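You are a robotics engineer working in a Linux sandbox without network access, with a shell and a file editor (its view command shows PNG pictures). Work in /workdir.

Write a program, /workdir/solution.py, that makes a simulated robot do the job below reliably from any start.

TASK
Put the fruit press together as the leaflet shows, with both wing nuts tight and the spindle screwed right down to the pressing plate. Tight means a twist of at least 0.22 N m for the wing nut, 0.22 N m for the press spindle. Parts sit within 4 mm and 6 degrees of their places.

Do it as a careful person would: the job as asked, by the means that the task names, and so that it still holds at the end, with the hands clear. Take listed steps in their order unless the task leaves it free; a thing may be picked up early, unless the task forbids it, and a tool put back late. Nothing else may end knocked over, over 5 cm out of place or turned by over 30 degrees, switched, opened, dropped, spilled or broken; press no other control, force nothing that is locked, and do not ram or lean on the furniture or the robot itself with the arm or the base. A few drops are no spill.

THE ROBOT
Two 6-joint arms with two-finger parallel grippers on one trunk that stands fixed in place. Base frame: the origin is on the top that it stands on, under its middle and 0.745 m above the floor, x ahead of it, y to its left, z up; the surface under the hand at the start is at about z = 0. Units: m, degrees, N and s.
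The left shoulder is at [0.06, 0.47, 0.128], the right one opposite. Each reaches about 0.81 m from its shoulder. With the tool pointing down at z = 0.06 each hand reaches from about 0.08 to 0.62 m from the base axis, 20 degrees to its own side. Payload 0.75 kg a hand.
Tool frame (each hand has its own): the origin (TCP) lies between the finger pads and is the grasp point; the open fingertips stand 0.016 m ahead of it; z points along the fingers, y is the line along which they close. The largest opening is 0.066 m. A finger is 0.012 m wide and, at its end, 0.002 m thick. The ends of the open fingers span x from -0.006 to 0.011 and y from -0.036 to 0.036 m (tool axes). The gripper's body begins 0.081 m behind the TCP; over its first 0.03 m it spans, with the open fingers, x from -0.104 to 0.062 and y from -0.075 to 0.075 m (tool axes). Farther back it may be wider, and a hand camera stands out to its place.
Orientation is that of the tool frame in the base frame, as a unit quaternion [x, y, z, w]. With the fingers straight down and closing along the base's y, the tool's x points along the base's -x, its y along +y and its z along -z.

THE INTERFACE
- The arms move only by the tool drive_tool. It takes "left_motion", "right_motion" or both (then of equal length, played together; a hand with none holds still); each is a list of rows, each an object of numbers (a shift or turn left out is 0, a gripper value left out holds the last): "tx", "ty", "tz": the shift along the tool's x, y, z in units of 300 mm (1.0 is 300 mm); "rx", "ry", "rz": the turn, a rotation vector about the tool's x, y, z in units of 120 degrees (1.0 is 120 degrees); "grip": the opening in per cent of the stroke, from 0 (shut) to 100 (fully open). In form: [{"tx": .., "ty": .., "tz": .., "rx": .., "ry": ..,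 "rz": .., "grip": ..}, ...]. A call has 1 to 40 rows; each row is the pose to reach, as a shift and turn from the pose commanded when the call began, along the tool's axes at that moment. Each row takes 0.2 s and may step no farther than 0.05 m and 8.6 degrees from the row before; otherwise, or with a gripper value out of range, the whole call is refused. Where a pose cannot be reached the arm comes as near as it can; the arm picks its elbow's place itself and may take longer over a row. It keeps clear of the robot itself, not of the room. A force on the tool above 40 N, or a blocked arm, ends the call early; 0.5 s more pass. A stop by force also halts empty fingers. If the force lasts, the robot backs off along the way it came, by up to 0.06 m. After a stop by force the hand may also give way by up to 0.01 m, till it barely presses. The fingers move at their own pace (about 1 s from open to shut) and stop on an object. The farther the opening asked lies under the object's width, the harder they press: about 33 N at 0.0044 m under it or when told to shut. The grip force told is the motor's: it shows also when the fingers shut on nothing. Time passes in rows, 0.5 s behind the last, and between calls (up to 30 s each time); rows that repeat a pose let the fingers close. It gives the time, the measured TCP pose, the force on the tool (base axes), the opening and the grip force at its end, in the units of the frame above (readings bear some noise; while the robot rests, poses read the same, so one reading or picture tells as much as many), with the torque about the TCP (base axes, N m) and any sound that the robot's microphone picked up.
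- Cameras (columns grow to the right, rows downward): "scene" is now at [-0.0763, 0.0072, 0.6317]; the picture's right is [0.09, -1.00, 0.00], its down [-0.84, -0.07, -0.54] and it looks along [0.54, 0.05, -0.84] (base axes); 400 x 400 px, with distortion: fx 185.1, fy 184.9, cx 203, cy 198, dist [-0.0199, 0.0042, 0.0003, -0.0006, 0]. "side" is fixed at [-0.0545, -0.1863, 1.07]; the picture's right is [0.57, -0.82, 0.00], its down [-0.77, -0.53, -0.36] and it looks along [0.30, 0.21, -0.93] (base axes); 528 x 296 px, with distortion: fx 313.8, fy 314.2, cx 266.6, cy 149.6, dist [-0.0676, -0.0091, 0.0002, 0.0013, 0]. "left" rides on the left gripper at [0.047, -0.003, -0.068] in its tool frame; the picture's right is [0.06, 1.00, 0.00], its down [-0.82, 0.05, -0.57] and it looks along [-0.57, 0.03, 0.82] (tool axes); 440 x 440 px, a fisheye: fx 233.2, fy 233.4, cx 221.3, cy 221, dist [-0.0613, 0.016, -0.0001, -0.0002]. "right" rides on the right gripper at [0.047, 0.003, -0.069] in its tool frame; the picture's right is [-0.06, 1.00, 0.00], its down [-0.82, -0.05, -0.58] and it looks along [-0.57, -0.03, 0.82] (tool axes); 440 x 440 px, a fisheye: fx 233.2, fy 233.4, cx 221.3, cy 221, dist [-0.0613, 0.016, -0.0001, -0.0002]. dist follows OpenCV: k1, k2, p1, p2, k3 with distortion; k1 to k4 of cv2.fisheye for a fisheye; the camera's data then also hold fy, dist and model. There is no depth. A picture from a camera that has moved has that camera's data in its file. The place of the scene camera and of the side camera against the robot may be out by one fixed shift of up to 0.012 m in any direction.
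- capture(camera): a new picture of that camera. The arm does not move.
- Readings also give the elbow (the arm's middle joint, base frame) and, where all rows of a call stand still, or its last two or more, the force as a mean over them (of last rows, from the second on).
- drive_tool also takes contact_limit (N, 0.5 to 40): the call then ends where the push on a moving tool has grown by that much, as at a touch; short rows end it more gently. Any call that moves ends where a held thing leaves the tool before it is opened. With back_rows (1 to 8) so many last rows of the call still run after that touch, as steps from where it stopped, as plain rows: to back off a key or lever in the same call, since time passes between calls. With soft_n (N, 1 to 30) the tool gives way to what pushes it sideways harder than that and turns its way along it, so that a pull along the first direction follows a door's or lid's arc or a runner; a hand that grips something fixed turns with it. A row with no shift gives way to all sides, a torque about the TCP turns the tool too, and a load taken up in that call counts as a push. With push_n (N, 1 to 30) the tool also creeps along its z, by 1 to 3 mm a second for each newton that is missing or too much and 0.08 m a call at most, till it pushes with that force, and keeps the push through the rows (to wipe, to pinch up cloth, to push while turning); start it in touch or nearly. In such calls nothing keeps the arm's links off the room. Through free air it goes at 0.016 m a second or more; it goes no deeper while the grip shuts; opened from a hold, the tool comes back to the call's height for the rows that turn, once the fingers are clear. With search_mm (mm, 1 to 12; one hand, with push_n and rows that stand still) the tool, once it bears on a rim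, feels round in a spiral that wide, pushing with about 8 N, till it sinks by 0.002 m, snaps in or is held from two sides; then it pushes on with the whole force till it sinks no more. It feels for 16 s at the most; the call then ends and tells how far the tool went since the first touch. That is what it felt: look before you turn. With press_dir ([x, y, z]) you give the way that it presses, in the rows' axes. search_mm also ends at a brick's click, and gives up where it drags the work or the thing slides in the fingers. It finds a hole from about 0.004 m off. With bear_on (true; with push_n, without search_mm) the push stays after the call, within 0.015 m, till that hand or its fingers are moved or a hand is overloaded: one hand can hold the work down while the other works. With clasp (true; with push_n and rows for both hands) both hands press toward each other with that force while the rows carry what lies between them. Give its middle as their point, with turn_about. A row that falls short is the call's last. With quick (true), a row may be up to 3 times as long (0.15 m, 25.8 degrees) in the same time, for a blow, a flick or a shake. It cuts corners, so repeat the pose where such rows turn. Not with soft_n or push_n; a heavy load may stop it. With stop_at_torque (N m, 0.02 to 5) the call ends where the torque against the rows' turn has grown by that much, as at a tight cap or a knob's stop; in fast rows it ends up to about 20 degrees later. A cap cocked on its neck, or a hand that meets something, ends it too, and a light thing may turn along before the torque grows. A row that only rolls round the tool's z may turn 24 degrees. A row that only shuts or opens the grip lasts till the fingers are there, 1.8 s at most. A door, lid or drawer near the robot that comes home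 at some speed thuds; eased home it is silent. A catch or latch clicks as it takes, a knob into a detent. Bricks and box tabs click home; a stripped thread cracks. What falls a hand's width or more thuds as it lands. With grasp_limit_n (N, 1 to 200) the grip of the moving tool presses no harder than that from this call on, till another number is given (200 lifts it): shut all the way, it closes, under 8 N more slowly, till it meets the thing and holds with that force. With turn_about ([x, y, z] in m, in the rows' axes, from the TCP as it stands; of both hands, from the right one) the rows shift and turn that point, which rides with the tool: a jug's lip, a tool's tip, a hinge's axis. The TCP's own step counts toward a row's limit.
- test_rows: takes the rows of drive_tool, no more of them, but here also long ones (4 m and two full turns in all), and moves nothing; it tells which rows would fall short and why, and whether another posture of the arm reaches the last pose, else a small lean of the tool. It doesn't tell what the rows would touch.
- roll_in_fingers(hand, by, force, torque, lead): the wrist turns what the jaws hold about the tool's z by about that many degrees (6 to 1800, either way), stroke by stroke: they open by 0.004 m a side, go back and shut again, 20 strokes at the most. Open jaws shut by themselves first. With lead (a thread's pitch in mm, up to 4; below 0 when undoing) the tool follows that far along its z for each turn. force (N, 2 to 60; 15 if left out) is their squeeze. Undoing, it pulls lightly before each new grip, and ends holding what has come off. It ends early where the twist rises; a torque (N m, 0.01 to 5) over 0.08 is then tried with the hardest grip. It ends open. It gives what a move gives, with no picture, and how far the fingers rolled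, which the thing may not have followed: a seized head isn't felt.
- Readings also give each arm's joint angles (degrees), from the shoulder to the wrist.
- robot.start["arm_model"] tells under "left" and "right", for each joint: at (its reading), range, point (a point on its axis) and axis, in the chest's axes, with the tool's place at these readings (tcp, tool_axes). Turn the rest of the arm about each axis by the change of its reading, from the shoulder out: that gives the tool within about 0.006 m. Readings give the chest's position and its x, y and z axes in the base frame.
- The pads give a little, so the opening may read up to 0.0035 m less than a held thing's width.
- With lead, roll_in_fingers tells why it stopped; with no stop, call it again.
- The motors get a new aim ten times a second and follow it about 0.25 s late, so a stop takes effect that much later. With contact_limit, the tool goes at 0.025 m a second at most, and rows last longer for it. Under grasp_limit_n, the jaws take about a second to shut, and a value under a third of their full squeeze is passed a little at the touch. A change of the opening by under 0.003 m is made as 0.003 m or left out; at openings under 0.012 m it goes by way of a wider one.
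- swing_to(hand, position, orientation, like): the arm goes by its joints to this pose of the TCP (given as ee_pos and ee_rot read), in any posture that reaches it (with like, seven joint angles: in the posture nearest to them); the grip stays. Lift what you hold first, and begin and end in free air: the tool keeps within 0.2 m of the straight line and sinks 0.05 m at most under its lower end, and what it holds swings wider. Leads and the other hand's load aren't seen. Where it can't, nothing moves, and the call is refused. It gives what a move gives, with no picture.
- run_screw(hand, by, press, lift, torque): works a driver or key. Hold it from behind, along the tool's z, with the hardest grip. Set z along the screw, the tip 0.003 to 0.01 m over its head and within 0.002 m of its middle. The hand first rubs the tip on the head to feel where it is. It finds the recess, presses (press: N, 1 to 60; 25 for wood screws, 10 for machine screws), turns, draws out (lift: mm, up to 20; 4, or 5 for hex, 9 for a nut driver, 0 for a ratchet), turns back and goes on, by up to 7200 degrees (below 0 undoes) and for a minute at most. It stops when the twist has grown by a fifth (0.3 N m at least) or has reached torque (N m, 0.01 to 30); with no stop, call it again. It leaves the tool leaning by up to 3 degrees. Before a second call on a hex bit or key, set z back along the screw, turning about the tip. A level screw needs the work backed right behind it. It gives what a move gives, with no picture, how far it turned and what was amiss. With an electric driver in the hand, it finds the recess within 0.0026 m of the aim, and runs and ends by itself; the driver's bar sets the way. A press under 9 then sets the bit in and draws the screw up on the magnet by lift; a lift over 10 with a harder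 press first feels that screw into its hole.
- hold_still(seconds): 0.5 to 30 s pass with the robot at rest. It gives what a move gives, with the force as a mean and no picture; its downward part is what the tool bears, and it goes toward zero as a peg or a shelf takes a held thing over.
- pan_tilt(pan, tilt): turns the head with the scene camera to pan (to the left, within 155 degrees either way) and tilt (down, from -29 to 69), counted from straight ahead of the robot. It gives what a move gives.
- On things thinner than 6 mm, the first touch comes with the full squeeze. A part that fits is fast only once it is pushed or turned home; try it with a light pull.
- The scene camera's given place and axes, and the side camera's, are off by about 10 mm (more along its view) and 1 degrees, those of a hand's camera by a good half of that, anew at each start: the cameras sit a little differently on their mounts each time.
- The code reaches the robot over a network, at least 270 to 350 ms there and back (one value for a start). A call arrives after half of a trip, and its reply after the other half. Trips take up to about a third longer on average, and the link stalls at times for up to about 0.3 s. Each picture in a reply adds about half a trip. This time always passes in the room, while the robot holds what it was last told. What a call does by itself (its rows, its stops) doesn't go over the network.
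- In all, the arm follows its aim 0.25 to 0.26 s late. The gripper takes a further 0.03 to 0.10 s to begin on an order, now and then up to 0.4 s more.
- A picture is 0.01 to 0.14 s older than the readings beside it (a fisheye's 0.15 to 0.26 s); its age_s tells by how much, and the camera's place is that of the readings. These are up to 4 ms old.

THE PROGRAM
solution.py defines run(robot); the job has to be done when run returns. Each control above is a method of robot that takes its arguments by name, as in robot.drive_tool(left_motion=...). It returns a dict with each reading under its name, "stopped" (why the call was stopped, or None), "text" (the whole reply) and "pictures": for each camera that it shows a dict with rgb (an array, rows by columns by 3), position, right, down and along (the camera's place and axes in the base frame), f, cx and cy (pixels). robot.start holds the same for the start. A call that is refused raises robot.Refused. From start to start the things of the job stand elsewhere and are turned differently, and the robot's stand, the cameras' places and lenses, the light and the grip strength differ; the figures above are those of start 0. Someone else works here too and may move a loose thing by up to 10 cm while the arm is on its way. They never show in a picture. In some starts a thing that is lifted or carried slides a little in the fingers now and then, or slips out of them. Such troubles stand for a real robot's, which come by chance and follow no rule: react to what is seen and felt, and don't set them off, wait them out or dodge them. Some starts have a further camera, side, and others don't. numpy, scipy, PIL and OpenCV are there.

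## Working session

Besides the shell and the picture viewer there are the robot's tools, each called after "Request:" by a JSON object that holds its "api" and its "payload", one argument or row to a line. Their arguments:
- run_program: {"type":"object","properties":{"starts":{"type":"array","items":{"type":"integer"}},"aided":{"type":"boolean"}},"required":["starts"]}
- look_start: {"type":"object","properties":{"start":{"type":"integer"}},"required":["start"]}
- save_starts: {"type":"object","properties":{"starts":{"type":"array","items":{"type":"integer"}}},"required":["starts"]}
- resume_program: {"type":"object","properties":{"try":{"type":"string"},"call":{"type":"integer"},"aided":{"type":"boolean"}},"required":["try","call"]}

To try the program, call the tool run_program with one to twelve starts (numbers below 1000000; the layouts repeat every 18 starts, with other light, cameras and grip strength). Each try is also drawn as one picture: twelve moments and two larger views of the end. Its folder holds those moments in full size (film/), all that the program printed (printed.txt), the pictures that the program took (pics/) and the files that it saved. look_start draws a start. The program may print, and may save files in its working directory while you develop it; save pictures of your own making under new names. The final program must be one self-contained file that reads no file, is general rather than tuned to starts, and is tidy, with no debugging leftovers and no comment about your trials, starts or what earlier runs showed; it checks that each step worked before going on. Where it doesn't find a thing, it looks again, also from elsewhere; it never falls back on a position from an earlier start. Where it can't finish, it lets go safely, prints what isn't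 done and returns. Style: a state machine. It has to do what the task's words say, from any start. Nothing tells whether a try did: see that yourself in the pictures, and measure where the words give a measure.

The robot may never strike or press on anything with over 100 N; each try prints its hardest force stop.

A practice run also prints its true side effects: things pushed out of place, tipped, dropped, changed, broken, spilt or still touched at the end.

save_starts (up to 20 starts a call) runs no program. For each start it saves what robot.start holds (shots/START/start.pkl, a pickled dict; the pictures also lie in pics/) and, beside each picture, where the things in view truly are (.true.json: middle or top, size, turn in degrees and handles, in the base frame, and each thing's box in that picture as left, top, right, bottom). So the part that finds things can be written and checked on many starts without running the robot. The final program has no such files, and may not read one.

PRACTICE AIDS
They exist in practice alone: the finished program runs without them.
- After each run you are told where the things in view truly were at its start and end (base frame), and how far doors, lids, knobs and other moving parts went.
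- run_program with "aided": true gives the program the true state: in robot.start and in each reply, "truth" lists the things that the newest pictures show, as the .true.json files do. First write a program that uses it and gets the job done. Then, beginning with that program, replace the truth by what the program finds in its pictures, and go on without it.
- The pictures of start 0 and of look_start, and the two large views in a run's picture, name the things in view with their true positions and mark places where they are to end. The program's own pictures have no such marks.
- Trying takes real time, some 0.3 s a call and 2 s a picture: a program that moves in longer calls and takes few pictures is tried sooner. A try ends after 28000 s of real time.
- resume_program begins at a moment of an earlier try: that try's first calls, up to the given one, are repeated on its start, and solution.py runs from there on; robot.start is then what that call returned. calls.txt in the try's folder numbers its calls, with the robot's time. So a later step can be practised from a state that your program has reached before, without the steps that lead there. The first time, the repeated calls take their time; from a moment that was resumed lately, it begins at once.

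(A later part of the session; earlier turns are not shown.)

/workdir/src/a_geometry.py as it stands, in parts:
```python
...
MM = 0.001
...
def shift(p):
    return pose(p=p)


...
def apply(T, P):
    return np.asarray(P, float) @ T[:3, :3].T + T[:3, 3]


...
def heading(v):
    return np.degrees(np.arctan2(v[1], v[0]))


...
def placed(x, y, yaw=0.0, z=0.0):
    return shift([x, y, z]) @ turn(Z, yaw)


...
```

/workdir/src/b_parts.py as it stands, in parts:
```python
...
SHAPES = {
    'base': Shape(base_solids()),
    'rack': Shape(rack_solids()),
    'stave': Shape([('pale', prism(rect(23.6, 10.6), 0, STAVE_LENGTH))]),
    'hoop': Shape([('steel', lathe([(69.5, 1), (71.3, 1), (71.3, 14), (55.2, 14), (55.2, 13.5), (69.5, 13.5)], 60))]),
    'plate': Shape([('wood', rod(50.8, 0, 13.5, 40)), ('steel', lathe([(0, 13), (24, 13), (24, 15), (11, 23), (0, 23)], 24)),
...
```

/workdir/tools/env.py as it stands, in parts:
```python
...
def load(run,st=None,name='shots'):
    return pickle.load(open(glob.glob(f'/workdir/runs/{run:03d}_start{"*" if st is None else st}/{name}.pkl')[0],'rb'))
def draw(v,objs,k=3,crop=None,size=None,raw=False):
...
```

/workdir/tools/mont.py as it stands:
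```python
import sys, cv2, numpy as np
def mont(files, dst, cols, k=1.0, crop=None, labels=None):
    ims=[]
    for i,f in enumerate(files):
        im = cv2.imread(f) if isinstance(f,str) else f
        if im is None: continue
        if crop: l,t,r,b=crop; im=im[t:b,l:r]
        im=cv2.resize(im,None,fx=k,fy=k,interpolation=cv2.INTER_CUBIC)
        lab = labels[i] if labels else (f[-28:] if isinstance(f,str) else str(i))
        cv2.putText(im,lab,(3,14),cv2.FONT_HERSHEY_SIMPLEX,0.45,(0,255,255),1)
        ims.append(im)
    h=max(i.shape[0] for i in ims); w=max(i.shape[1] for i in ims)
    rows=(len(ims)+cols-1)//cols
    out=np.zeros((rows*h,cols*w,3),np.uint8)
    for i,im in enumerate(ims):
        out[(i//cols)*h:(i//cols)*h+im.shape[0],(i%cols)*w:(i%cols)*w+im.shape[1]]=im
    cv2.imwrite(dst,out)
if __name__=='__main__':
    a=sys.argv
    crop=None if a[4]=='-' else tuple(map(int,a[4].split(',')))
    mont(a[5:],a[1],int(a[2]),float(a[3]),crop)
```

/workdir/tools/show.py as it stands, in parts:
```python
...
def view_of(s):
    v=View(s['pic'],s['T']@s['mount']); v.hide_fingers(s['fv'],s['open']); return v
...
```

```bash
cd /workdir; cat src/g_survey.py src/h_hands.py src/j_job.py dev/devhead.py dev/e6.py; cat tools/env.py tools/show.py tools/t6.py tools/fake.py tools/build.py
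```

```text
# -------------------------------------------------------------------- survey

# Kinds in the order in which they are sought: how many, the yaws to try, and the least score that counts.
SOUGHT = {'base': (1, range(-45, 46, 3), 0.55), 'rack': (2, range(0, 180, 3), 0.4), 'hoop': (1, [0], 0.6), 'beam': (1, range(0, 180, 3), 0.6),
          'plate': (1, [0], 0.45), 'pot': (6, [0], 0.45), 'leaflet': (1, range(-30, 31, 5), 0.5), 'block': (1, range(0, 90, 10), 0.6),
          'spindle': (1, range(0, 360, 10), 0.45), 'nut': (2, [0], 0.6)}


def survey(view):
    """Everything that one picture of the whole table shows: a list of (kind, pose on the table, score)."""
    found = []
    for kind, (count, yaws, least) in SOUGHT.items():
        span = (0.48, 0.7) if kind in ('pot', 'leaflet') else (0.32, 0.6)
        for _ in range(count):
            score, T = search(view, kind, (0.28, 0), span, 0.004, yaws)[0]
            if score < least:
                break
            found.append((kind, T, score))
            for corners in Thing(kind, T).hulls() if kind not in ('spindle', 'leaflet') else ():
                view.hide(corners)
            if kind == 'rack':
                view.hide(apply(T, loft([(rect(226, 12), 12), (rect(226, 12), 107)]).reshape(-1, 3) * MM))
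    return found


def calibrate(sightings, base):
    """Find both arms' joint offsets and camera mounts from (arm, motor angles, base in the camera's frame).

    Returns the base's pose and the share of the sightings that agree with it."""
    arms = list(dict.fromkeys(arm for arm, _, _ in sightings))
    sigma = np.r_[30, 30, 10, np.tile([1, 1, 1, 2, 2, 2, 0.3, 0.8, 0.8, 0.2, 0.2, 0.2], len(arms))]
    moved = lambda x: base @ placed(x[0] * MM, x[1] * MM, x[2])

    def errors(x):
        rows = []
        for arm, read, seen in sightings:
            own = x[3:].reshape(-1, 12)[arms.index(arm)]
            E = inv(moved(x) @ up(0.04)) @ arm.chain.tool(read + own[:6]) @ arm.finger_view @ nudge(own[6:]) @ seen @ up(0.04)
            rows.append(np.r_[E[:3, 3] / MM, rotvec(E)] / [0.4, 0.4, 0.6, 0.3, 0.3, 0.3])
        return np.array(rows)

    x = np.zeros(len(sigma))
    for scale in (1000, 30, 10, 5, 4, 4):
        E = errors(x)
        weight = np.repeat(1 / (1 + (norm(E, axis=1) / scale) ** 2), 6)
        J = np.stack([(errors(x + 1e-3 * e) - E).ravel() / 1e-3 for e in np.eye(len(x))], 1)
        x = x - np.linalg.solve(J.T * weight @ J + np.diag(sigma ** -2), J.T @ (weight * E.ravel()) + x / sigma ** 2)
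    for arm, own in zip(arms, x[3:].reshape(-1, 12)):
        arm.offset, arm.mount = own[:6], arm.finger_view @ nudge(own[6:])
    log('calibration', x, norm(errors(x), axis=1))  # dev
    return moved(x), np.mean(norm(errors(x), axis=1) < 6)


# ------------------------------------------------------------------ handling

DOWN = turn(Y, 180)
PAD = np.array([4, 0, 8]) * MM  # the middle of the fingertips' pads, in the tool's frame


def grasp(point, closing, lean=0.0, roll=0.0):
    """A tool pose from above with the pads at a point (mm); `closing` is the heading of the line on which they close.

    A positive lean lowers the camera's side."""
    return shift(np.array(point) * MM) @ turn(Z, closing - 90) @ DOWN @ turn(Y, -lean) @ turn(X, roll) @ shift(-PAD)


class Hands:
    """Looking, reaching, taking and putting down."""

    def __init__(self, robot):
        self.robot, self.world = robot, World()
        self.left, self.right = self.arms = Arm(robot, 'left'), Arm(robot, 'right')

    def go(self, arm, T, opening=None):
        goal = arm.solve(T)
        if goal is None:
            raise Setback('out of reach')
        wide = None if opening is None else max(opening, arm.opening)
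        if arm.through(self.world.route(arm, goal, wide), grip=opening):
            raise Setback('stopped on the way')

    def park(self, arm):
        T = shift([0.27, arm.chain.shoulder[1] * 1.06, 0.27]) @ DOWN
        if gap(arm.T, T)[0] > 0.04:
            self.go(arm, T, None if arm.held else OPEN)

    def merit(self, arm, poses, opening, skip=(), load=None, enough=0.012):
        """Millimetres of room that the tool has at these poses, less where a joint nears its end; None if out of reach."""
        path = [arm.solve(T) for T in poses]
        if any(q is None for q in path) or np.ptp(path, axis=0).max() > 120:
            return None
        room = min(self.world.clearance(arm, path, opening, skip, load, 4).min(), enough) / MM
        slack = np.minimum(np.min(path, 0) - LIMITS[0], LIMITS[1] - np.max(path, 0))
        if room < 0 or np.any(slack < [2, 2, 6, 2, 2, 4]):
            return None
        return room - 0.25 * np.maximum([10, 10, 30, 10, 12, 15] - slack, 0).sum()

    def vantages(self, arm, target, distance, tilts=(0, 20, 40), room=0.03):
        """Joint angles from which the hand's camera sees a point from this far."""
        poses = [shift(target) @ turn(Z, around) @ turn(Y, tilt) @ turn(Z, roll) @ DOWN @ shift([-0.03, 0, 0.068 - distance])
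                 for tilt in tilts for around in range(0, 360 if tilt else 1, 30) for roll in range(0, 360, 30)]
        angles = np.array([q for q in map(arm.solve, poses) if q is not None and q[2] > 25 and np.all(abs(q[3:]) < [80, 117, 160])]).reshape(-1, 6)
        return angles[self.world.clearance(arm, angles, OPEN) > room] if len(angles) else angles

    def face(self, arm, target, distance, **options):
        """Go to the nearest posture that shows a point."""
        angles = self.vantages(arm, target, distance, **options)
        if not len(angles):
            raise Setback('nowhere to look from')
        self.go(arm, arm.chain.tool(angles[norm((angles - arm.q) * [1, 1, 1, 1, 1, 0.4], axis=1).argmin()]), OPEN)

    def refit(self, view, thing, sigma, reaches=(6, 3, 2), pivot=np.eye(4)):
        """The thing's pose as the view shows it, near where it is believed to be, and how well it matches."""
        others = [(other.shape, other.T) for other in self.world.things
                  if other is not thing and other.shape and other.fitted and norm(other.T[:2, 3] - thing.T[:2, 3]) < 0.16]
        T, score = fit(view, thing.shape, thing.T, sigma, reaches, others, thing.T @ pivot)
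        keep_fit(view, thing.kind, thing.T, T, score, others=[(o.kind, o.T) for o in self.world.things if o is not thing and o.shape and o.fitted])  # dev
        E = inv(thing.T @ pivot) @ T @ pivot  # dev
        log('  fit', getattr(view, 'dev', ''), thing.kind, '%.2f' % score, E[:3, 3] / MM, rotvec(E))  # dev
        return T, score

    def inspect(self, arm, sigma, reaches=(6, 3, 2)):
        """Look how the held thing lies in the fingers. Returns the view and how well the thing matches."""
        view, thing = arm.look(), arm.held
        thing.T = arm.T @ inv(arm.grasp)
        thing.T, score = self.refit(view, thing, sigma, reaches, arm.grasp @ shift(PAD))
        arm.grasp = inv(thing.T) @ arm.T
        return view, score

    def plan(self, arm, thing, goals, grasps, turns, width, rise):
        """Choose how to hold a thing so that it can be taken and set at one of the goals, coming from `rise` above.

        `grasps` are (cost, tool pose on the thing) and `turns` the turns that leave the thing looking the same.
        Returns (merit, thing's pose, grasp, goal) or None."""
        def best(poses, heights, G, opening):
            rated = [(self.merit(arm, [up(z) @ T @ G for z in heights], opening, [thing]), T) for T in poses]
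            return max((pair for pair in rated if pair[0] is not None), key=lambda pair: pair[0], default=None)

        plans = []
        for cost, G in grasps:
            take = best([thing.T @ S for S in turns], (0, 0.02, 0.045), G, width + 0.011)
            put = take and best([goal @ S for goal in goals for S in turns], (0, rise / 2, rise), G, width + 0.006)
            if put:
                plans.append((min(take[0], put[0]) + 0.2 * (take[0] + put[0]) - cost, take[1], G, put[1], take[0], put[0]))
        found = max(plans, key=lambda plan: plan[0], default=None)
        found and log('plan', thing.kind, len(plans), 'merit', found[0], found[4], found[5], 'lean', angle(found[2][:3, 2], -Z) * np.sign(-found[2][2, 0]), arm.solve(found[1] @ found[2]), arm.solve(found[3] @ found[2]))  # dev
        return found and found[:4]

    def take(self, arm, thing, G, width, sigma, lift=0.03):
        self.go(arm, up(0.045) @ thing.T @ G, min(width + 0.035, OPEN))
        T, score = self.refit(arm.look(), thing, sigma, (6, 4, 2), G @ shift(PAD))
        thing.T = T
        arm.line(up(0.022) @ thing.T @ G, grip=width + 0.011)
        arm.line(thing.T @ G, 0.008)
        arm.settle(thing.T @ G, PAD, 1.2 * MM, 2)
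        arm.grip(0)
        log('gripped', arm.opening, arm.reply[arm.hand + '_grip_force'], inv(thing.T @ G)[:3] @ arm.T[:, 3] / MM)  # dev
        if abs(arm.opening + 0.0012 - width) > 0.003:
            raise Setback('missed the ' + thing.kind)
        arm.held, arm.grasp = thing, inv(thing.T) @ arm.T
        arm.line(up(lift) @ arm.T, 0.012)

    def lower(self, arm, goal, rim, slack=0.002):
        """Let the held thing down to its goal; it meets its seat `rim` above that. Tells how high above the goal it ends."""
        T, foot = goal @ arm.grasp, inv(arm.grasp)[:3, 3]
        height = lambda: -arm.miss(T, foot)[2]
        arm.line(up(rim + 0.004) @ T)
        arm.settle(up(rim + 0.004) @ T, foot)
        for aim in ([rim - 0.006] if rim > 0.009 else []) + [-0.003]:
            for shake in (0, 0.002, 0.004):
                arm.press(up(aim) @ T, shake)
                log('  lower aim %.1f' % (aim / MM), shake, -arm.miss(T, foot) / MM, arm.reply[arm.hand + '_wrist_force'])  # dev
                if height() < max(aim + 0.0035, slack):
                    break
            else:
                break
        return height()

    def release(self, arm, width, rise=0.035):
        thing = arm.held
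        arm.follow([arm.q], free=False)
        thing.T = arm.T @ inv(arm.grasp)
        arm.grip(width + 0.006)
        arm.held = None
        arm.line(up(rise) @ arm.T, 0.012)


# ----------------------------------------------------------------------- job

HALF_TURNS, TWELFTH_TURNS = [turn(Z, 180 * k) for k in range(2)], [turn(Z, 30 * k) for k in range(12)]
STAVE_GRASPS = [(abs(lean - 15) / 8 + 2 * (lean < 0), grasp((0, 0, STAVE_LENGTH - 11), 90, lean)) for lean in (-20, -10, 0, 8, 15, 22, 30, 38)]
HOOP_GRASPS = [(abs(lean - 10) / 8, grasp((63.2, 0, 14), 0, lean)) for lean in (0, 10, 20)]
PLATE_GRASPS = [(abs(lean - 25) / 8, grasp((0, 0, PLATE_HEIGHT - 6), 0, lean)) for lean in (15, 25, 35, 42)]
BEAM_GRASPS = [(abs(lean - 30) / 8, grasp((0, 0, 12.5), 90, lean)) for lean in (0, 10, 20, 30, 36)]


def socket(k):
    return turn(Z, 30 * k) @ shift([SOCKET_RING * MM, 0, SOCKET_FLOOR * MM]) @ turn(Z, 90)


class Job(Hands):
    def look_round(self):
        for arm in self.arms:
            arm.line(up(max(0.29 - arm.T[2, 3], 0.001)) @ shift(-0.1 * (arm.T[:3, 3] - arm.chain.shoulder) * [1, 1, 0]) @ arm.T, 0.03, grip=OPEN)
            arm.finger_view, score = fit_mount(self.robot.capture(camera=arm.hand)['pictures'][arm.hand], MOUNTS[arm.hand], arm.opening)
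            arm.mount = arm.finger_view
            log('fingers', score)  # dev
            self.park(arm)
        self.robot.pan_tilt(pan=0, tilt=62)
        for kind, T, score in survey(View(self.robot.capture(camera='scene')['pictures']['scene'])):
            log(kind, T[:3, 3], heading(T[:3, 0]), score)  # dev
            self.world.add(kind, T)
        self.base = self.world.all('base')[0]
        for rack in self.world.all('rack'):
            rack.staves = [self.world.add('stave', rack.T @ shift([x * MM, 0, 0.012])) for x in range(-100, 101, 40)]

    def gauge(self):
        sightings, yaw = [], heading(self.base.T[:3, 0])
        for arm in self.arms:
            angles = self.vantages(arm, self.base.T[:3, 3] + [0, 0, 0.04], 0.27, (0, 15, 30), 0.04)
            spread = angles * [2, 2, 2, 1, 1, 0.5]
            chosen = [norm(angles - arm.q, axis=1).argmin()]
            while len(chosen) < 6:
                chosen.append(norm(spread[:, None] - spread[chosen], axis=2).min(1).argmax())
            for q in sorted(angles[chosen], key=lambda q: q[5]):
                self.go(arm, arm.chain.tool(q))
                view = arm.look()
                T = search(view, 'base', self.base.T[:2, 3], (0.04, 0.04), 0.002, np.arange(yaw - 12, yaw + 13, 3))[0][1]
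                T, score = fit(view, self.base.shape, T, [10, 10, 10, 2.5, 2.5, 4], (8, 5, 3, 2, 2), pivot=T @ up(0.04))
                keep_fit(view, 'base', T, T, score)  # dev
                log('gauge', arm.hand, q, score)  # dev
                if score > 0.45:
                    sightings.append((arm, arm.read, inv(view.T) @ T))
            self.park(arm)
        T, share = calibrate(sightings, self.base.T)
        for thing in self.world.things[1:]:
            thing.T = shift(T[:3, 3] - self.base.T[:3, 3]) @ thing.T if thing is not self.base else thing.T
        self.base.T, self.base.fitted = T, True

    def find_rack(self, arm, rack):
        self.face(arm, rack.T[:3, 3] + [0, 0, 0.03], 0.27, tilts=(0, 20))
        view, yaw = arm.look(), heading(rack.T[:3, 0])
        rack.T = search(view, 'rack', rack.T[:2, 3], (0.03, 0.03), 0.002, np.arange(yaw - 9, yaw + 10, 1.5))[0][1]
        for _ in range(2):
            for stave, x in zip(rack.staves, range(-100, 101, 40)):
                stave.T, stave.fitted = rack.T @ shift([x * MM, 0, 0.012]), True
            rack.T, score = self.refit(view, rack, [4, 4, 0.5, 0.2, 0.2, 2], (6, 4, 2))
        rack.fitted = True
        for stave, x in zip(rack.staves, range(-100, 101, 40)):
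            stave.T = rack.T @ shift([x * MM, 0, 0.012])
            stave.T, score = self.refit(view, stave, [1.2, 0.8, 0.3, 0.5, 0.5, 2], (4, 3, 2))

    def aim_at_base(self, arm, place, sigma):
        """Look at the held thing and the base together; returns where the thing has to go."""
        view, score = self.inspect(arm, sigma)
        base, score = self.refit(view, self.base, [1.5, 1.5, 0.4, 0.1, 0.1, 0.6], (4, 3, 2), up(0.04))
        return base @ place

    def set_stave(self, arm, rack, k):
        plans = [(self.plan(arm, stave, [self.base.T @ socket(k)], STAVE_GRASPS, HALF_TURNS, 0.011, 0.035), stave) for stave in (rack.staves[0], rack.staves[-1])]
        (_, stave_T, G, goal), stave = max((pair for pair in plans if pair[0]), key=lambda pair: pair[0][0])
        stave.T, place = stave_T, inv(self.base.T) @ goal
        self.take(arm, stave, G, 0.011, [1.2, 1, 0.4, 0.5, 0.5, 2])
        rack.staves.remove(stave)
        self.go(arm, up(0.03) @ goal @ arm.grasp)
        goal = self.aim_at_base(arm, place, [1.5, 1, 0.7, 0.6, 1.5, 1])
        height = self.lower(arm, goal, (SOCKET_TOP - SOCKET_FLOOR) * MM)
        self.release(arm, 0.011)
        stave.T = self.base.T @ place
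        return height

    def find(self, arm, thing, span=0.03):
        self.face(arm, thing.T[:3, 3] + [0, 0, 0.02], 0.27, tilts=(20, 40))
        view, yaw = arm.look(), heading(thing.T[:3, 0])
        yaws = np.arange(yaw - 9, yaw + 10, 1.5) if thing.kind in ('beam', 'block') else [yaw]
        score, thing.T = search(view, thing.kind, thing.T[:2, 3], (span, span), 0.002, yaws)[0]
        log('search', thing.kind, score)  # dev
        thing.T, score = self.refit(view, thing, [4, 4, 0.5, 0.2, 0.2, 2 if len(yaws) > 1 else 0.01], (6, 4, 2))
        thing.fitted = True

    def mount(self, arm, thing, place, grasps, turns, width, rim, sigma):
        self.find(arm, thing)
        _, thing.T, G, goal = self.plan(arm, thing, [self.base.T @ place], grasps, turns, width, rim + 0.012)
        place = inv(self.base.T) @ goal
        self.take(arm, thing, G, width, [2, 2, 0.4, 0.2, 0.2, sigma[5]])
        self.inspect(arm, sigma)
        self.go(arm, up(rim + 0.012) @ goal @ arm.grasp)
        goal = self.aim_at_base(arm, place, sigma)
        height = self.lower(arm, goal, rim)
        self.inspect(arm, sigma)
        self.release(arm, width)
        thing.T = self.base.T @ place
        arm.grip(OPEN)
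        thing.T, score = self.refit(arm.look(), thing, [1.5, 1.5, 3, 1, 1, sigma[5]])
        return height
import os, sys, time, pickle
LOG = open('log.txt', 'a') if os.path.exists('printed.txt') else sys.stdout
REC, SHOTS = [], []
def log(*a):
    with np.printoptions(precision=2, suppress=True, linewidth=220):
        print(*[round(v, 3) if isinstance(v, float) else v for v in a], file=LOG, flush=True)
def keep_shot(arm, picture):
    SHOTS.append(dict(pic=picture, hand=arm.hand, T=arm.T, q=arm.q, mount=arm.mount, fv=arm.finger_view, open=arm.opening, clock=arm.reply['clock'], fits=[]))
    return len(SHOTS) - 1
def keep_fit(view, kind, T0, T, score, **kw):
    if hasattr(view, 'dev'): SHOTS[view.dev]['fits'].append(dict(kind=kind, T0=T0, T=T, score=score, **kw))
def dev_dump():
    pickle.dump(SHOTS, open('shots.pkl', 'wb')); pickle.dump(REC, open('rec.pkl', 'wb'))
import types
class Counted:
    def __init__(s, robot, n=0): s.r, s.n, s.start, s.Refused = robot, n, robot.start, robot.Refused
    def __getattr__(s, name):
        def call(**k):
            out = getattr(s.r, name)(**k); s.n += 1
            text = out.get('text', '')
            for line in text.splitlines():
                if any(w in line.lower() for w in ('sound', 'heard', 'click', 'thud', 'crack', 'slip', 'left the')): log('TEXT', s.n, line[:200])
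            return out
        return call
    def __reduce__(s): return (int, (s.n,))
def _module():
    m = types.ModuleType(__name__); m.__dict__.update(globals()); sys.modules[__name__] = m
def checkpoint(job, name):
    if not isinstance(job.robot, Counted): return
    _module(); pickle.dump(job, open('cp_%s.pkl' % name, 'wb')); log('CHECKPOINT', name, 'call', job.robot.n, 'clock', job.left.reply['clock'], job.right.reply['clock'])
def restore(robot, path):
    _module(); job = pickle.load(open('/workdir/runs/' + path, 'rb')); robot.n = job.robot; job.robot = robot
    for a in job.arms: a.robot = robot
    return job
def run(robot):
    job = Job(robot); job.look_round(); job.gauge(); W = job.world
    for arm, ks in ((job.left, (3, 2, 4, 1, 5, 0)), (job.right, (9, 10, 8, 11, 7, 6))):
        rack = max(job.world.all('rack'), key=lambda r: r.T[1, 3] * arm.chain.shoulder[1])
        job.find_rack(arm, rack)
        for k in ks: log('RESULT', k, job.set_stave(arm, rack, k) / MM, arm.reply['clock'])
        job.park(arm)
    checkpoint(job, 'staves')
    log('RESULT hoop', job.mount(job.left, W.all('hoop')[0], up(0.1105) @ turn(Z, 15), HOOP_GRASPS, TWELFTH_TURNS, 0.016, 0.011, [1, 1, 1, 1, 1, 0.01]))
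    checkpoint(job, 'hoop')
    log('RESULT plate', job.mount(job.left, W.all('plate')[0], up(0.023), PLATE_GRASPS, TWELFTH_TURNS, 0.027, 0.102, [1, 1, 1, 2, 2, 0.01]))
    job.park(job.left); checkpoint(job, 'plate')
    log('RESULT beam', job.mount(job.right, W.all('beam')[0], up(0.150) @ turn(Z, 90), BEAM_GRASPS, HALF_TURNS, 0.030, 0.0215, [1.5, 0.7, 0.7, 0.7, 1, 1]))
    job.park(job.right); checkpoint(job, 'beam')
import sys,os,time,pickle,glob
os.environ['OMP_NUM_THREADS']='1'; os.environ['OPENBLAS_NUM_THREADS']='1'
sys.path.insert(0,'/workdir/tools')
from mont import mont
for _f in sorted(glob.glob('/workdir/src/[a-z]_*.py')): exec(compile(open(_f).read(),_f,'exec'))
np.set_printoptions(precision=2,suppress=True,linewidth=200)
def load(run,st=None,name='shots'):
    return pickle.load(open(glob.glob(f'/workdir/runs/{run:03d}_start{"*" if st is None else st}/{name}.pkl')[0],'rb'))
def draw(v,objs,k=3,crop=None,size=None,raw=False):
    im=np.uint8(np.clip(255*np.clip(v.img*[1,.85,.7]*.62,0,9)**.7,0,255))[...,::-1]; im=cv2.resize(im,None,fx=k,fy=k,interpolation=cv2.INTER_CUBIC); U=[]
    for m,T in objs:
        E=outline(m,v,inv(v.T)@T,spacing=.03/k); u=v.see(apply(T,E['P'])); ok=sample(v.valid,u)>.5; U.append(u[ok])
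        for p,sl in zip((u[ok]+.5)*k-.5,E['rim'][ok]):
            if not raw: cv2.circle(im,tuple(int(a*8) for a in p),7,(0,0,255) if sl else (255,128,0),-1,cv2.LINE_AA,3)
    if size:
        c=(U[0].min(0)+U[0].max(0))/2 if len(U[0]) else (220,150); l,t=np.clip(np.array(c)-np.array(size)/2,0,np.array(v.img.shape[1::-1])-size); crop=(l,t,l+size[0],t+size[1])
    if crop: l,t,r,b=crop; im=im[int(t*k):int(t*k)+int((b-t)*k),int(l*k):int(l*k)+int((r-l)*k)]
    return im
def ray(v,uv):
    from scipy.optimize import least_squares
    r=least_squares(lambda x:v.project(np.r_[x,1])-uv,[0,0]).x; return v.T[:3,:3]@unit(np.r_[r,1])
def on_z(v,uv,z):
    d=ray(v,uv); return v.T[:3,3]+d*(z-v.T[2,3])/d[2]
exec(open('/workdir/dev/devhead.py').read())
"""show.py run start k cols crop|- raw idx...  : draw shots with their fits"""
from env import *
def view_of(s):
    v=View(s['pic'],s['T']@s['mount']); v.hide_fingers(s['fv'],s['open']); return v
if __name__=='__main__':
    a=sys.argv; S=load(int(a[1]),int(a[2])); k=float(a[3]); crop=None if a[5]=='-' else tuple(map(int,a[5].split(','))); im=[]; idx=list(map(int,a[7:]))
    for i in idx:
        s=S[i]; v=view_of(s); last={}
        for f in s['fits']: last[(f['kind'],tuple(np.round(f['T'][:2,3]/.03)))]=f
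        im.append(draw(v,[(SHAPES[f['kind']],f['T']) for f in last.values()],k,crop,raw=a[6]=='1'))
    mont(im,'/workdir/v/a.png',int(a[4]),1,labels=[str(i) for i in idx])
from env import *
from plot import plot
R=load(9,0,'rec')+load(9,4,'rec'); im=[]
def lever(C,q):
    P=lambda q:(lambda e,w,T:np.stack([e[...,2],w[...,2],T[...,2,3]-w[...,2],T[...,2,0]],-1))(*C.links(q))
    return (P(q+1e-3*np.eye(6))-P(q))/1e-3*57.3
rows=[(h,lever(Chain(h),r1),o[-1]-r1,way,abs(r1-r0),held,len(o)) for h,r0,o,r1,way,F,M,held in R]
for j in range(6):
    sel=[r for r in rows if r[3][j]!=0 and r[4][j]>.15 and r[5] in(None,'stave')]
    L=np.array([r[1][j] for r in sel]); y=np.array([r[2][j] for r in sel]); w=np.array([r[3][j] for r in sel]); left=np.array([r[0]=='left' for r in sel])
    cols={0:[],1:[0,1,2],2:[1,2],3:[2,3],4:[2,3],5:[3]}[j]; g=L[:,cols]; main=L[:,cols[0] if j!=1 else 1] if cols else 0*y
    A=np.c_[g,left,~left,w,w*abs(main)]; k=np.ones(len(y),bool)
    for _ in range(3): c=np.linalg.lstsq(A[k],y[k],rcond=None)[0]; e=y-A@c; k=abs(e)<3*e[k].std()
    print(j+1,len(y),c,'sd',e[k].std(),'out',(~k).sum())
    x=main if j else np.arange(len(y)); im.append(plot([(x[w>0],y[w>0],'.'),(x[w<0],y[w<0],'.')],530,240,'j%d'%(j+1)))
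mont(im,'/workdir/v/b.png',3,1,labels=['']*6)
"""Dry run against an ideal robot with blank pictures from a start: catches coding errors."""
exec(open('/workdir/tools/env.py').read())
class Fake:
    class Refused(Exception): pass
    def __init__(s,st):
        s.start=pickle.load(open(f'/workdir/shots/{st}/start.pkl','rb')); s.r=dict(s.start); s.T={h:read_pose(s.r,h) for h in('left','right')}; s.n=0; s.r['stopped']=None
    def out(s):
        for h,T in s.T.items():
            q=Chain(h).joints(T); s.r[h+'_ee_pos']=list(T[:3,3]); s.r[h+'_ee_rot']=list(Rotation.from_matrix(T[:3,:3]).as_quat()); s.r[h+'_joint angles']=list(np.insert(q,2,0))
        s.n+=1; return dict(s.r)
    def swing_to(s,**k): return s.out()
    def pan_tilt(s,**k): return s.out()
    def hold_still(s,**k): return s.out()
    def capture(s,camera): return dict(pictures=s.start['pictures'])
    def drive_tool(s,**k):
        for h in s.T:
            T0=s.T[h]
            for r in k.get(h+'_motion',[]):
                T=T0@shift([.3*r[a] for a in('tx','ty','tz')])@turn([120*r[a] for a in('rx','ry','rz')]); d,a=gap(s.T[h],T); assert d<.05 and a<8.6,(d,a); s.T[h]=T; s.r['clock']+=.2
                if 'grip' in r: s.r[h+'_opening']=max(r["grip"]*.00066,s.r[h+"_opening"]-.0122 if r["grip"]==0 else 0)
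        return s.out()
import sys,glob,re
src=''.join(open(f).read() for f in sorted(glob.glob('/workdir/src/[a-z]_*.py')))
if sys.argv[1:]==['final']:
    src=''.join(l for l in src.splitlines(True) if not l.rstrip().endswith('# dev'))
else:
    src+='\n'+open('/workdir/dev/devhead.py').read()+''.join('\n'+open('/workdir/dev/'+f+'.py').read() for f in sys.argv[1:])
    src+='''
_run = run
def run(robot):
    try: _run(Counted(robot))
    except Exception:
        import traceback; log(traceback.format_exc()); print(traceback.format_exc()[-600:])
    finally: dev_dump()
'''
compile(src,'solution.py','exec'); open('/workdir/solution.py','w').write(src); print(len(src.splitlines()),'lines')
```

```bash
cd /workdir; cat runs/009_start4/log.txt | head -80; ls runs/009_start4; cat runs/009_start4/printed.txt | head -40; grep -n "calibration" -A3 runs/00[789]_start*/log.txt | cut -c1-330
```

```text
fingers 0.622
fingers 0.637
base [ 0.33 -0.04  0.  ] 3.0 0.862
rack [0.24 0.26 0.  ] 93.0 0.677
rack [ 0.26 -0.36  0.  ] 114.0 0.533
hoop [0.48 0.2  0.  ] 0.0 0.987
beam [ 0.39 -0.42  0.  ] 96.0 0.948
plate [0.52 0.38 0.  ] 0.0 0.897
pot [ 0.49 -0.58  0.  ] 0.0 0.867
pot [ 0.73 -0.53  0.  ] 0.0 0.852
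pot [0.76 0.44 0.  ] 0.0 0.808
pot [0.52 0.52 0.  ] 0.0 0.653
leaflet [ 0.61 -0.06  0.  ] 0.0 0.994
block [ 0.47 -0.4   0.  ] 0.0 0.841
spindle [ 0.53 -0.47  0.  ] -80.0 0.498
nut [ 0.5  -0.24  0.  ] 0.0 1.0
nut [ 0.48 -0.15  0.  ] 0.0 0.895
gauge left [  83.56   25.55   63.03  -29.81   88.01 -156.29] 0.599
gauge left [  55.07   35.22   36.7    13.83  101.28 -121.41] 0.595
gauge left [ 49.18  14.54  75.96  20.75  67.3  -15.11] 0.489
gauge left [ 81.43  44.97  26.12 -30.38 102.14  13.11] 0.603
gauge left [ 73.97   7.16  88.65 -22.82  63.53 140.5 ] 0.6
gauge left [ 50.43  32.18  44.11  14.18  98.11 143.13] 0.611
gauge right [  82.44   10.51   85.56  -30.12   80.96 -153.51] 0.622
gauge right [  38.65   42.03   30.53   31.11  115.67 -129.64] 0.584
gauge right [ 42.09   4.35  89.81  23.85  66.6  -23.75] 0.574
gauge right [ 77.4   44.25  25.97 -31.97 115.71  94.74] 0.587
gauge right [ 34.68  41.28  35.96  29.54 113.56 134.12] 0.602
gauge right [ 78.89  11.1   81.87 -29.71  81.89 141.83] 0.609
calibration [-13.47 -14.73  -2.65   0.73   0.17  -0.23  -0.41   0.14  -3.68   0.13   0.98   0.39  -0.16   0.15   0.1    0.21  -0.     0.34  -1.17   0.91   6.35  -0.07  -0.23   0.64  -0.25   0.09   0.17] [1.27 1.53 6.62 1.85 2.26 1.97 0.88 3.16 1.53 1.54 2.44 1.32]
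  fit 12 rack 0.42 [0.64 2.67 0.06] [ 0.02  0.01 -0.1 ]
  fit 12 rack 0.41 [-0.19  0.07  0.06] [0.02 0.02 0.08]
  fit 12 stave 0.27 [-0.08 -0.14  0.  ] [-0.11 -0.    0.38]
  fit 12 stave 0.29 [-0.2  -1.07 -0.01] [ 0.36  0.01 -0.05]
  fit 12 stave 0.33 [-0.13  0.41  0.01] [-0.14 -0.05  0.06]
  fit 12 stave 0.27 [-0.21  0.89  0.03] [-0.62  0.01  0.07]
  fit 12 stave 0.22 [-0.44 -0.08  0.  ] [-0.05  0.01 -0.03]
  fit 12 stave 0.27 [-1.47  0.08 -0.01] [ 0.04 -0.24  0.06]
plan stave 6 merit 13.197 12.0 10.56 lean 30.0 [ 53.01  -7.13 128.26  28.48  37.01 -54.8 ] [ 71.49  28.44  75.26 -30.56  69.11  81.14]
plan stave 6 merit 13.34 11.512 12.0 lean 38.0 [ 55.85  -1.2  125.13 -19.42  89.66 153.39] [ 74.25  27.91  79.27 -40.11  67.11  88.87]
  fit 13 stave 0.09 [-0.51 -0.66 -0.  ] [ 0.01 -0.01 -0.6 ]
   settle [ 0.5  -0.01 -0.87]
gripped 0.01 23.3 [-0.46  0.49 -0.57]
  fit 14 stave 0.64 [-1.93  0.42 -0.17] [ 0.11  0.74 -0.16]
  fit 14 base 0.57 [ 0.65 -0.51  0.91] [-0.08 -0.01  0.06]
   settle [0.5  0.25 1.18]
  lower aim 10.5 0 [ 0.76 -1.59 17.46] [-1.7, 0.2, 6.5]
  lower aim 10.5 0.002 [ 2.33 -2.47 17.34] [1.0, -5.5, 3.4]
  lower aim 10.5 0.004 [ 3.68 -2.69 17.12] [1.5, -7.5, 3.9]
RESULT 3 17.121 120.5
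plan stave 5 merit 12.068 12.0 8.786 lean 8.0 [ 63.73   9.71 102.06  -3.46  75.49 156.67] [60.   36.83 56.16 -4.09 80.11 30.81]
plan stave 5 merit 12.068 12.0 8.786 lean 8.0 [ 48.31 -14.57 130.46  -5.47  70.27 141.88] [60.   36.83 56.16 -4.09 80.11 30.81]
  fit 15 stave 0.22 [-0.01  0.49 -0.01] [-0.16  0.12  1.2 ]
   settle [ -7.29   7.17 -17.5 ]
   settle [ -9.67   6.23 -16.88]
STOP clock: 132.8
left_ee_pos: [0.2426, 0.1472, 0.1221]
left_ee_rot: [0.74, -0.671, -0.019, -0.04]
left_wrist_force: [-0.4, 0.2, 3.5]
left_ft_torque: [-0.14, -0.07, 0.0]
left_opening: 0.0223
left_grip_force: 0.1
left_joint angles: [62.4, 7.7, 0.0, 101.0, -3.6, 75.0, 159.0]
left_elbow: [0.1059, 0.3821, 0.4168]
right_ee_pos: [0.2682, -0.4996, 0.2728]
right_ee_rot: [0.0, 1.0, -0.002, 0.008]
right_wrist_fo
gripped 0.0 17.2 [  2.52  -9.76 -19.98]
Traceback (most recent call last):
  File "solution.py", line 1169, in run
    try: _run(Counted(robot))
         ~~~~^^^^^^^^^^^^^^^^
  File "solution.py", line 1157, in run
    for k in ks: log('RESULT', k, job.set_stave(arm, rack, k) / MM, arm.reply['clock'])
                                  ~~~~~~~~~~~~~^^^^^^^^^^^^^^
  File "solution.py", line 1083, in set_stave
    self.take(arm, stave, G, 0.011, [1.2, 1, 0.4, 0.5, 0.5, 2])
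    ~~~~~~~~~^^^^^^^^^^^^^^^^^^^^^^^^^^^^^^^^^^^^^^^^^^^^^^^^^^
  File "solution.py", line 979, in take
    raise Setback('missed the ' + thing.kind)
calls.txt
film
film.png
log.txt
pics
printed.txt
rec.pkl
shots.pkl
solution.py
 call last):
  File "solution.py", line 1169, in run
    try: _run(Counted(robot))
         ~~~~^^^^^^^^^^^^^^^^
  File "solution.py", line 1157, in run
    for k in ks: log('RESULT', k, job.set_stave(arm, rack, k) / MM, arm.reply['clock'])
                                  ~~~~~~~~~~~~~^^^^^^^^^^^^^^
  File "solution.py", line 1083, in set_stave
    self.take(arm, stave, G, 0.011, [1.2, 1, 0.4, 0.5, 0.5, 2])
    ~~~~~~~~~^^^^^^^^^^^^^^^^^^^^^^^^^^^^^^^^^^^^^^^^^^^^^^^^^^
  File "solution.py", line 979, in take
    raise Setback('missed the ' + thing.kind)
<run_path>.Setback: missed the stave

runs/007_start0/log.txt:46:calibration [  1.31 -11.2   -2.89  -0.69  -0.4    0.37   2.13  -1.02   1.55  -0.05   0.4    0.21  -0.26   0.08   0.06   0.72   0.17  -0.13  -1.65  -0.97   1.08  -0.04   0.5    0.16  -0.18   0.     0.03] [0.55 1.2  4.73 1.17 0.71 0.9  0.8  1.75 1.27 1.63 1.6  1.01]
runs/007_start0/log.txt-47-   route 3 short -2.0 room -5.7
runs/007_start0/log.txt-48-   route 1 short -2.0 room -1.7
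runs/007_start0/log.txt-49-  fit 13 rack 0.59 [ 1.41 -2.81  0.03] [-0.01 -0.02  1.05]
--
runs/007_start2/log.txt:46:calibration [-6.74 -3.74 -2.98  0.2   0.3  -0.14 -0.32  1.01 -0.88  0.16  0.81  0.59 -0.03 -0.04 -0.1   1.02  0.31 -0.3  -1.54  0.6  -1.91 -0.12  0.07 -0.2  -0.22 -0.02  0.02] [2.02 1.41 0.86 6.22 1.67 1.53 1.14 6.92 1.58 1.02 1.05]
runs/007_start2/log.txt-47-   route 3 short -1.4 room -5.7
runs/007_start2/log.txt-48-   route 1 short -2.0 room -7.8
runs/007_start2/log.txt-49-  fit 13 rack 0.51 [ 0.49  4.01 -0.01] [0.01 0.01 0.78]
--
runs/009_start0/log.txt:30:calibration [  2.52 -11.54  -2.96  -0.73  -0.35   0.27   2.06  -1.07   1.46  -0.09   0.29   0.42  -0.24   0.07   0.07   0.61   0.17  -0.15  -1.63  -0.96   1.03   0.     0.2    0.24  -0.19   0.04   0.04] [ 1.38 12.49  4.19  1.5   1.26  1.16  0.89 10.43 22.74  1.15  1.11  0.88]
runs/009_start0/log.txt-31-  fit 12 rack 0.48 [-3.62  1.5  -0.06] [-0.02 -0.03  0.98]
runs/009_start0/log.txt-32-  fit 12 rack 0.52 [-0.11  0.14 -0.11] [-0.03 -0.02  0.06]
runs/009_start0/log.txt-33-  fit 12 stave 0.64 [ 0.07 -0.29 -0.01] [ 0.16  0.02 -0.89]
--
runs/009_start4/log.txt:30:calibration [-13.47 -14.73  -2.65   0.73   0.17  -0.23  -0.41   0.14  -3.68   0.13   0.98   0.39  -0.16   0.15   0.1    0.21  -0.     0.34  -1.17   0.91   6.35  -0.07  -0.23   0.64  -0.25   0.09   0.17] [1.27 1.53 6.62 1.85 2.26 1.97 0.88 3.16 1.53 1.54 2.44 1.32]
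runs/009_start4/log.txt-31-  fit 12 rack 0.42 [0.64 2.67 0.06] [ 0.02  0.01 -0.1 ]
runs/009_start4/log.txt-32-  fit 12 rack 0.41 [-0.19  0.07  0.06] [0.02 0.02 0.08]
runs/009_start4/log.txt-33-  fit 12 stave 0.27 [-0.08 -0.14  0.  ] [-0.11 -0.    0.38]
```

```bash
cd /workdir; ls shots/4 shots/4/pics; python3 -c "
import json,glob
for f in glob.glob('shots/4/pics/*scene*.true.json'):
    d=json.load(open(f))
    for t in (d if isinstance(d,list) else d.get('things',d)): print(t)
" | cut -c1-260; cd tools; python3 - <<'E'
from env import *
S=load(9,4)
for i in (12,13,14,15):
    for f in S[i]['fits']: print(i,f['kind'],apply(f['T'],[0,0,.0475 if f['kind']=='stave' else 0])*1000,heading(f['T'][:3,0]),f['score'])
E
```

```text
shots/4:
pics
start.pkl

shots/4/pics:
000_left.json
000_left.png
000_left.true.json
000_right.json
000_right.png
000_right.true.json
000_scene.json
000_scene.png
000_scene.true.json
000_side.json
000_side.png
000_side.true.json
{'name': 'press stave', 'centre': [0.233, 0.352, 0.06], 'size': [0.024, 0.011, 0.095], 'yaw': -88.0, 'tilt': 0, 'foot_top_z': [0.012, 0.107], 'box': [84, 216, 103, 230]}
{'name': 'press stave', 'centre': [0.235, 0.312, 0.06], 'size': [0.024, 0.011, 0.095], 'yaw': -88.0, 'tilt': 0, 'foot_top_z': [0.012, 0.107], 'box': [96, 215, 113, 228]}
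{'name': 'press stave', 'centre': [0.236, 0.272, 0.06], 'size': [0.024, 0.011, 0.095], 'yaw': -88.0, 'tilt': 0, 'foot_top_z': [0.012, 0.107], 'box': [108, 214, 124, 227]}
{'name': 'press stave', 'centre': [0.238, 0.232, 0.06], 'size': [0.024, 0.011, 0.095], 'yaw': -88.0, 'tilt': 0, 'foot_top_z': [0.012, 0.107], 'box': [119, 212, 135, 226]}
{'name': 'press stave', 'centre': [0.239, 0.192, 0.06], 'size': [0.024, 0.011, 0.095], 'yaw': -88.0, 'tilt': 0, 'foot_top_z': [0.012, 0.107], 'box': [132, 211, 145, 224]}
{'name': 'press stave', 'centre': [0.241, 0.152, 0.06], 'size': [0.024, 0.011, 0.095], 'yaw': -88.0, 'tilt': 0, 'foot_top_z': [0.012, 0.107], 'box': [143, 210, 156, 223]}
{'name': 'press stave', 'centre': [0.204, -0.267, 0.06], 'size': [0.024, 0.011, 0.095], 'yaw': -66.0, 'tilt': 0, 'foot_top_z': [0.012, 0.107], 'box': [257, 207, 271, 222]}
{'name': 'press stave', 'centre': [0.221, -0.303, 0.06], 'size': [0.024, 0.011, 0.095], 'yaw': -66.0, 'tilt': 0, 'foot_top_z': [0.012, 0.107], 'box': [267, 202, 279, 217]}
{'name': 'press stave', 'centre': [0.237, -0.34, 0.06], 'size': [0.024, 0.011, 0.095], 'yaw': -66.0, 'tilt': 0, 'foot_top_z': [0.012, 0.107], 'box': [274, 198, 287, 213]}
{'name': 'press stave', 'centre': [0.254, -0.376, 0.06], 'size': [0.024, 0.011, 0.095], 'yaw': -66.0, 'tilt': 0, 'foot_top_z': [0.012, 0.107], 'box': [282, 193, 295, 209]}
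{'name': 'press stave', 'centre': [0.27, -0.412, 0.06], 'size': [0.024, 0.011, 0.095], 'yaw': -66.0, 'tilt': 0, 'foot_top_z': [0.012, 0.107], 'box': [288, 189, 302, 205]}
{'name': 'press stave', 'centre': [0.287, -0.449, 0.06], 'size': [0.024, 0.011, 0.095], 'yaw': -66.0, 'tilt': 0, 'foot_top_z': [0.012, 0.107], 'box': [296, 185, 310, 201]}
{'name': 'press hoop', 'centre': [0.462, 0.18, 0.007], 'size': [0.144, 0.144, 0.014], 'yaw': 99.0, 'tilt': 0, 'foot_top_z': [0.0, 0.014], 'box': [134, 169, 166, 195]}
{'name': 'pressing plate', 'centre': [0.506, 0.358, 0.056], 'size': [0.102, 0.102, 0.112], 'yaw': -14.0, 'tilt': 0, 'foot_top_z': [0.0, 0.113], 'box': [101, 161, 124, 186]}
{'name': 'press beam', 'centre': [0.367, -0.43, 0.006], 'size': [0.238, 0.03, 0.012], 'yaw': -86.0, 'tilt': 0, 'foot_top_z': [0.0, 0.012], 'box': [258, 180, 310, 194]}
{'name': 'wing nut', 'centre': [0.466, -0.161, 0.009], 'size': [0.042, 0.018, 0.023], 'yaw': 107.0, 'tilt': 90, 'foot_top_z': [0.0, 0.018], 'box': [218, 171, 227, 177]}
12 rack [228.63 247.16   0.06] 91.39627676609781 0.41636067247396036
12 rack [228.56 246.97   0.12] 91.47765759913649 0.4094613650526518
12 stave [231.22 146.96  59.68] 91.8605811933306 0.2730399856769779
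12 stave [231.51 186.86  59.64] 91.42472808793686 0.29303680267050797
12 stave [228.59 226.83  59.65] 91.53447082164745 0.32979146673044196
12 stave [226.67 266.76  59.63] 91.55104445400643 0.27246600349902433
12 stave [227.1  306.55  59.59] 91.44799594577384 0.22389259611053836
12 stave [226.01 345.3   59.55] 91.54153882487249 0.26976704872598795
13 stave [226.9  345.73  59.86] 92.00929149638915 0.09335845765852366
14 stave [311.7    8.65  99.42] 0.1118673249506308 0.6422656621282745
14 base [315.97 -51.98   0.91] 0.40809089137509996 0.5705880100059981
15 stave [230.52 146.87  59.69] 90.69148410864383 0.2159644751022338
```

```bash
cd /workdir/tools; python3 show.py 9 4 2.4 2 0,0,440,300 0 12 13
```

```text
(no output)
```

View /workdir/v/a.png

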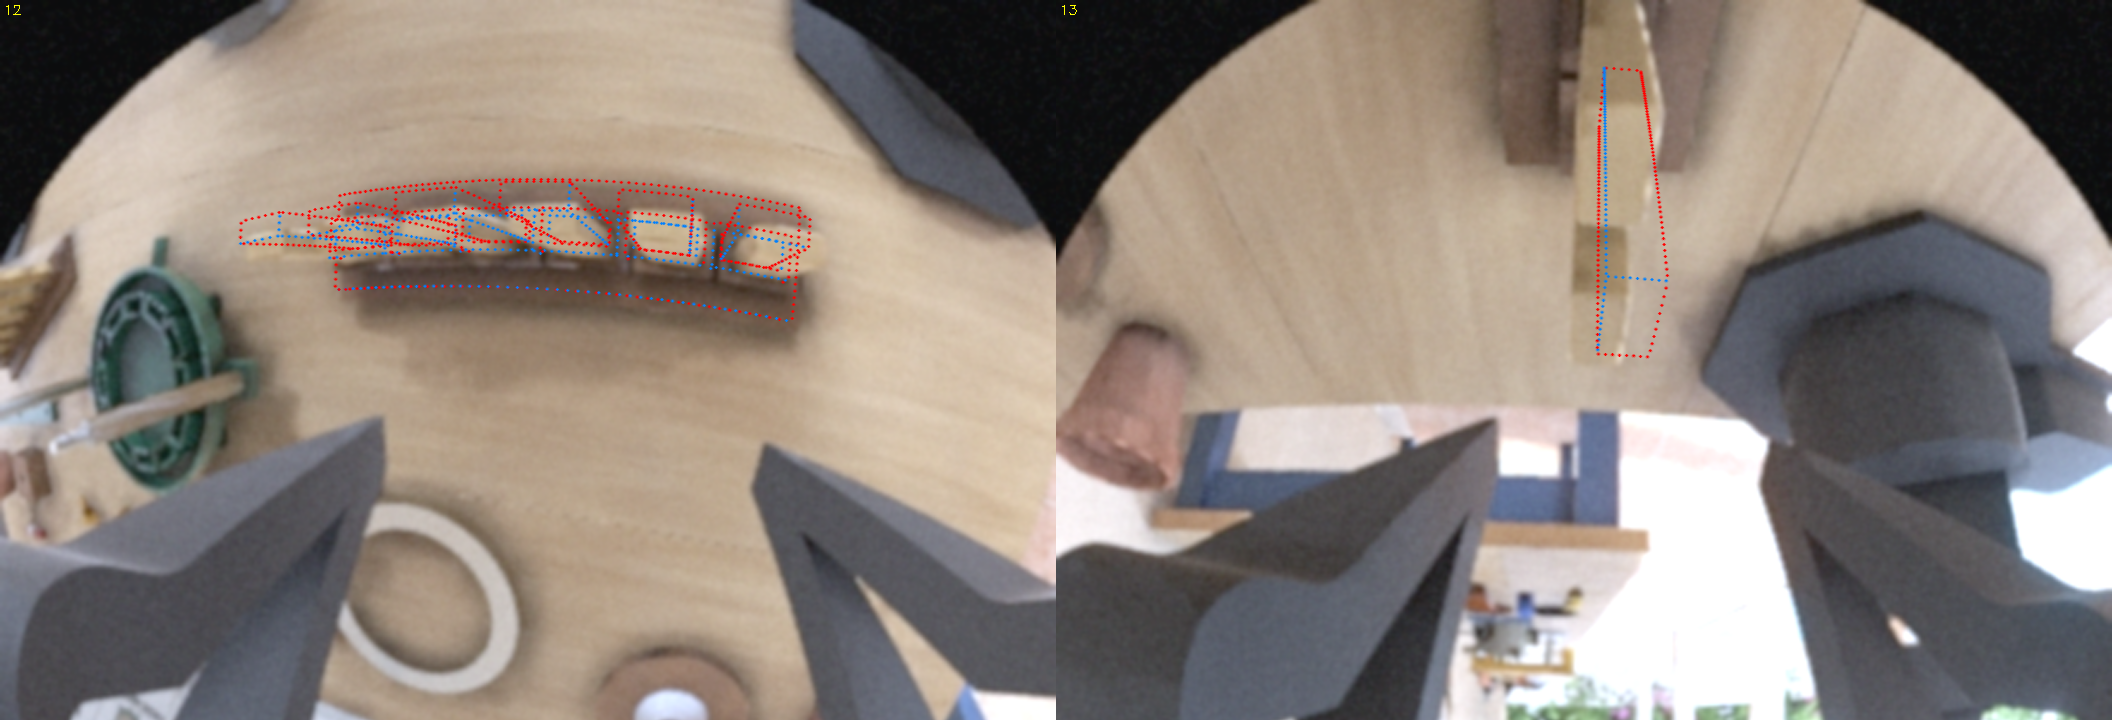

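```bash
cd /workdir/tools; python3 - <<'E'
from show import *
S=load(9,4); im=[]
R=placed(.237+.0035,.252,92)
for i in (12,13):
    v=view_of(S[i])
    objs=[(SHAPES['rack'],R)]+[(SHAPES['stave'],R@shift([x*MM,0,.012])) for x in (-100,100)]+[(SHAPES['hoop'],placed(.4655,.18)),(SHAPES['plate'],placed(.5095,.358))]
    im.append(draw(v,objs if i==12 else objs[:3],2.4,(0,0,440,320)))
mont(im,'/workdir/v/a.png',2,1,labels=['12','13'])
print(S[12]['q'],S[13]['q'])
E
```

```text
[ 21.16 -13.28 109.66  19.47  87.55  19.34] [ 55.61  -5.39 120.29 -19.11  97.76 150.14]
```

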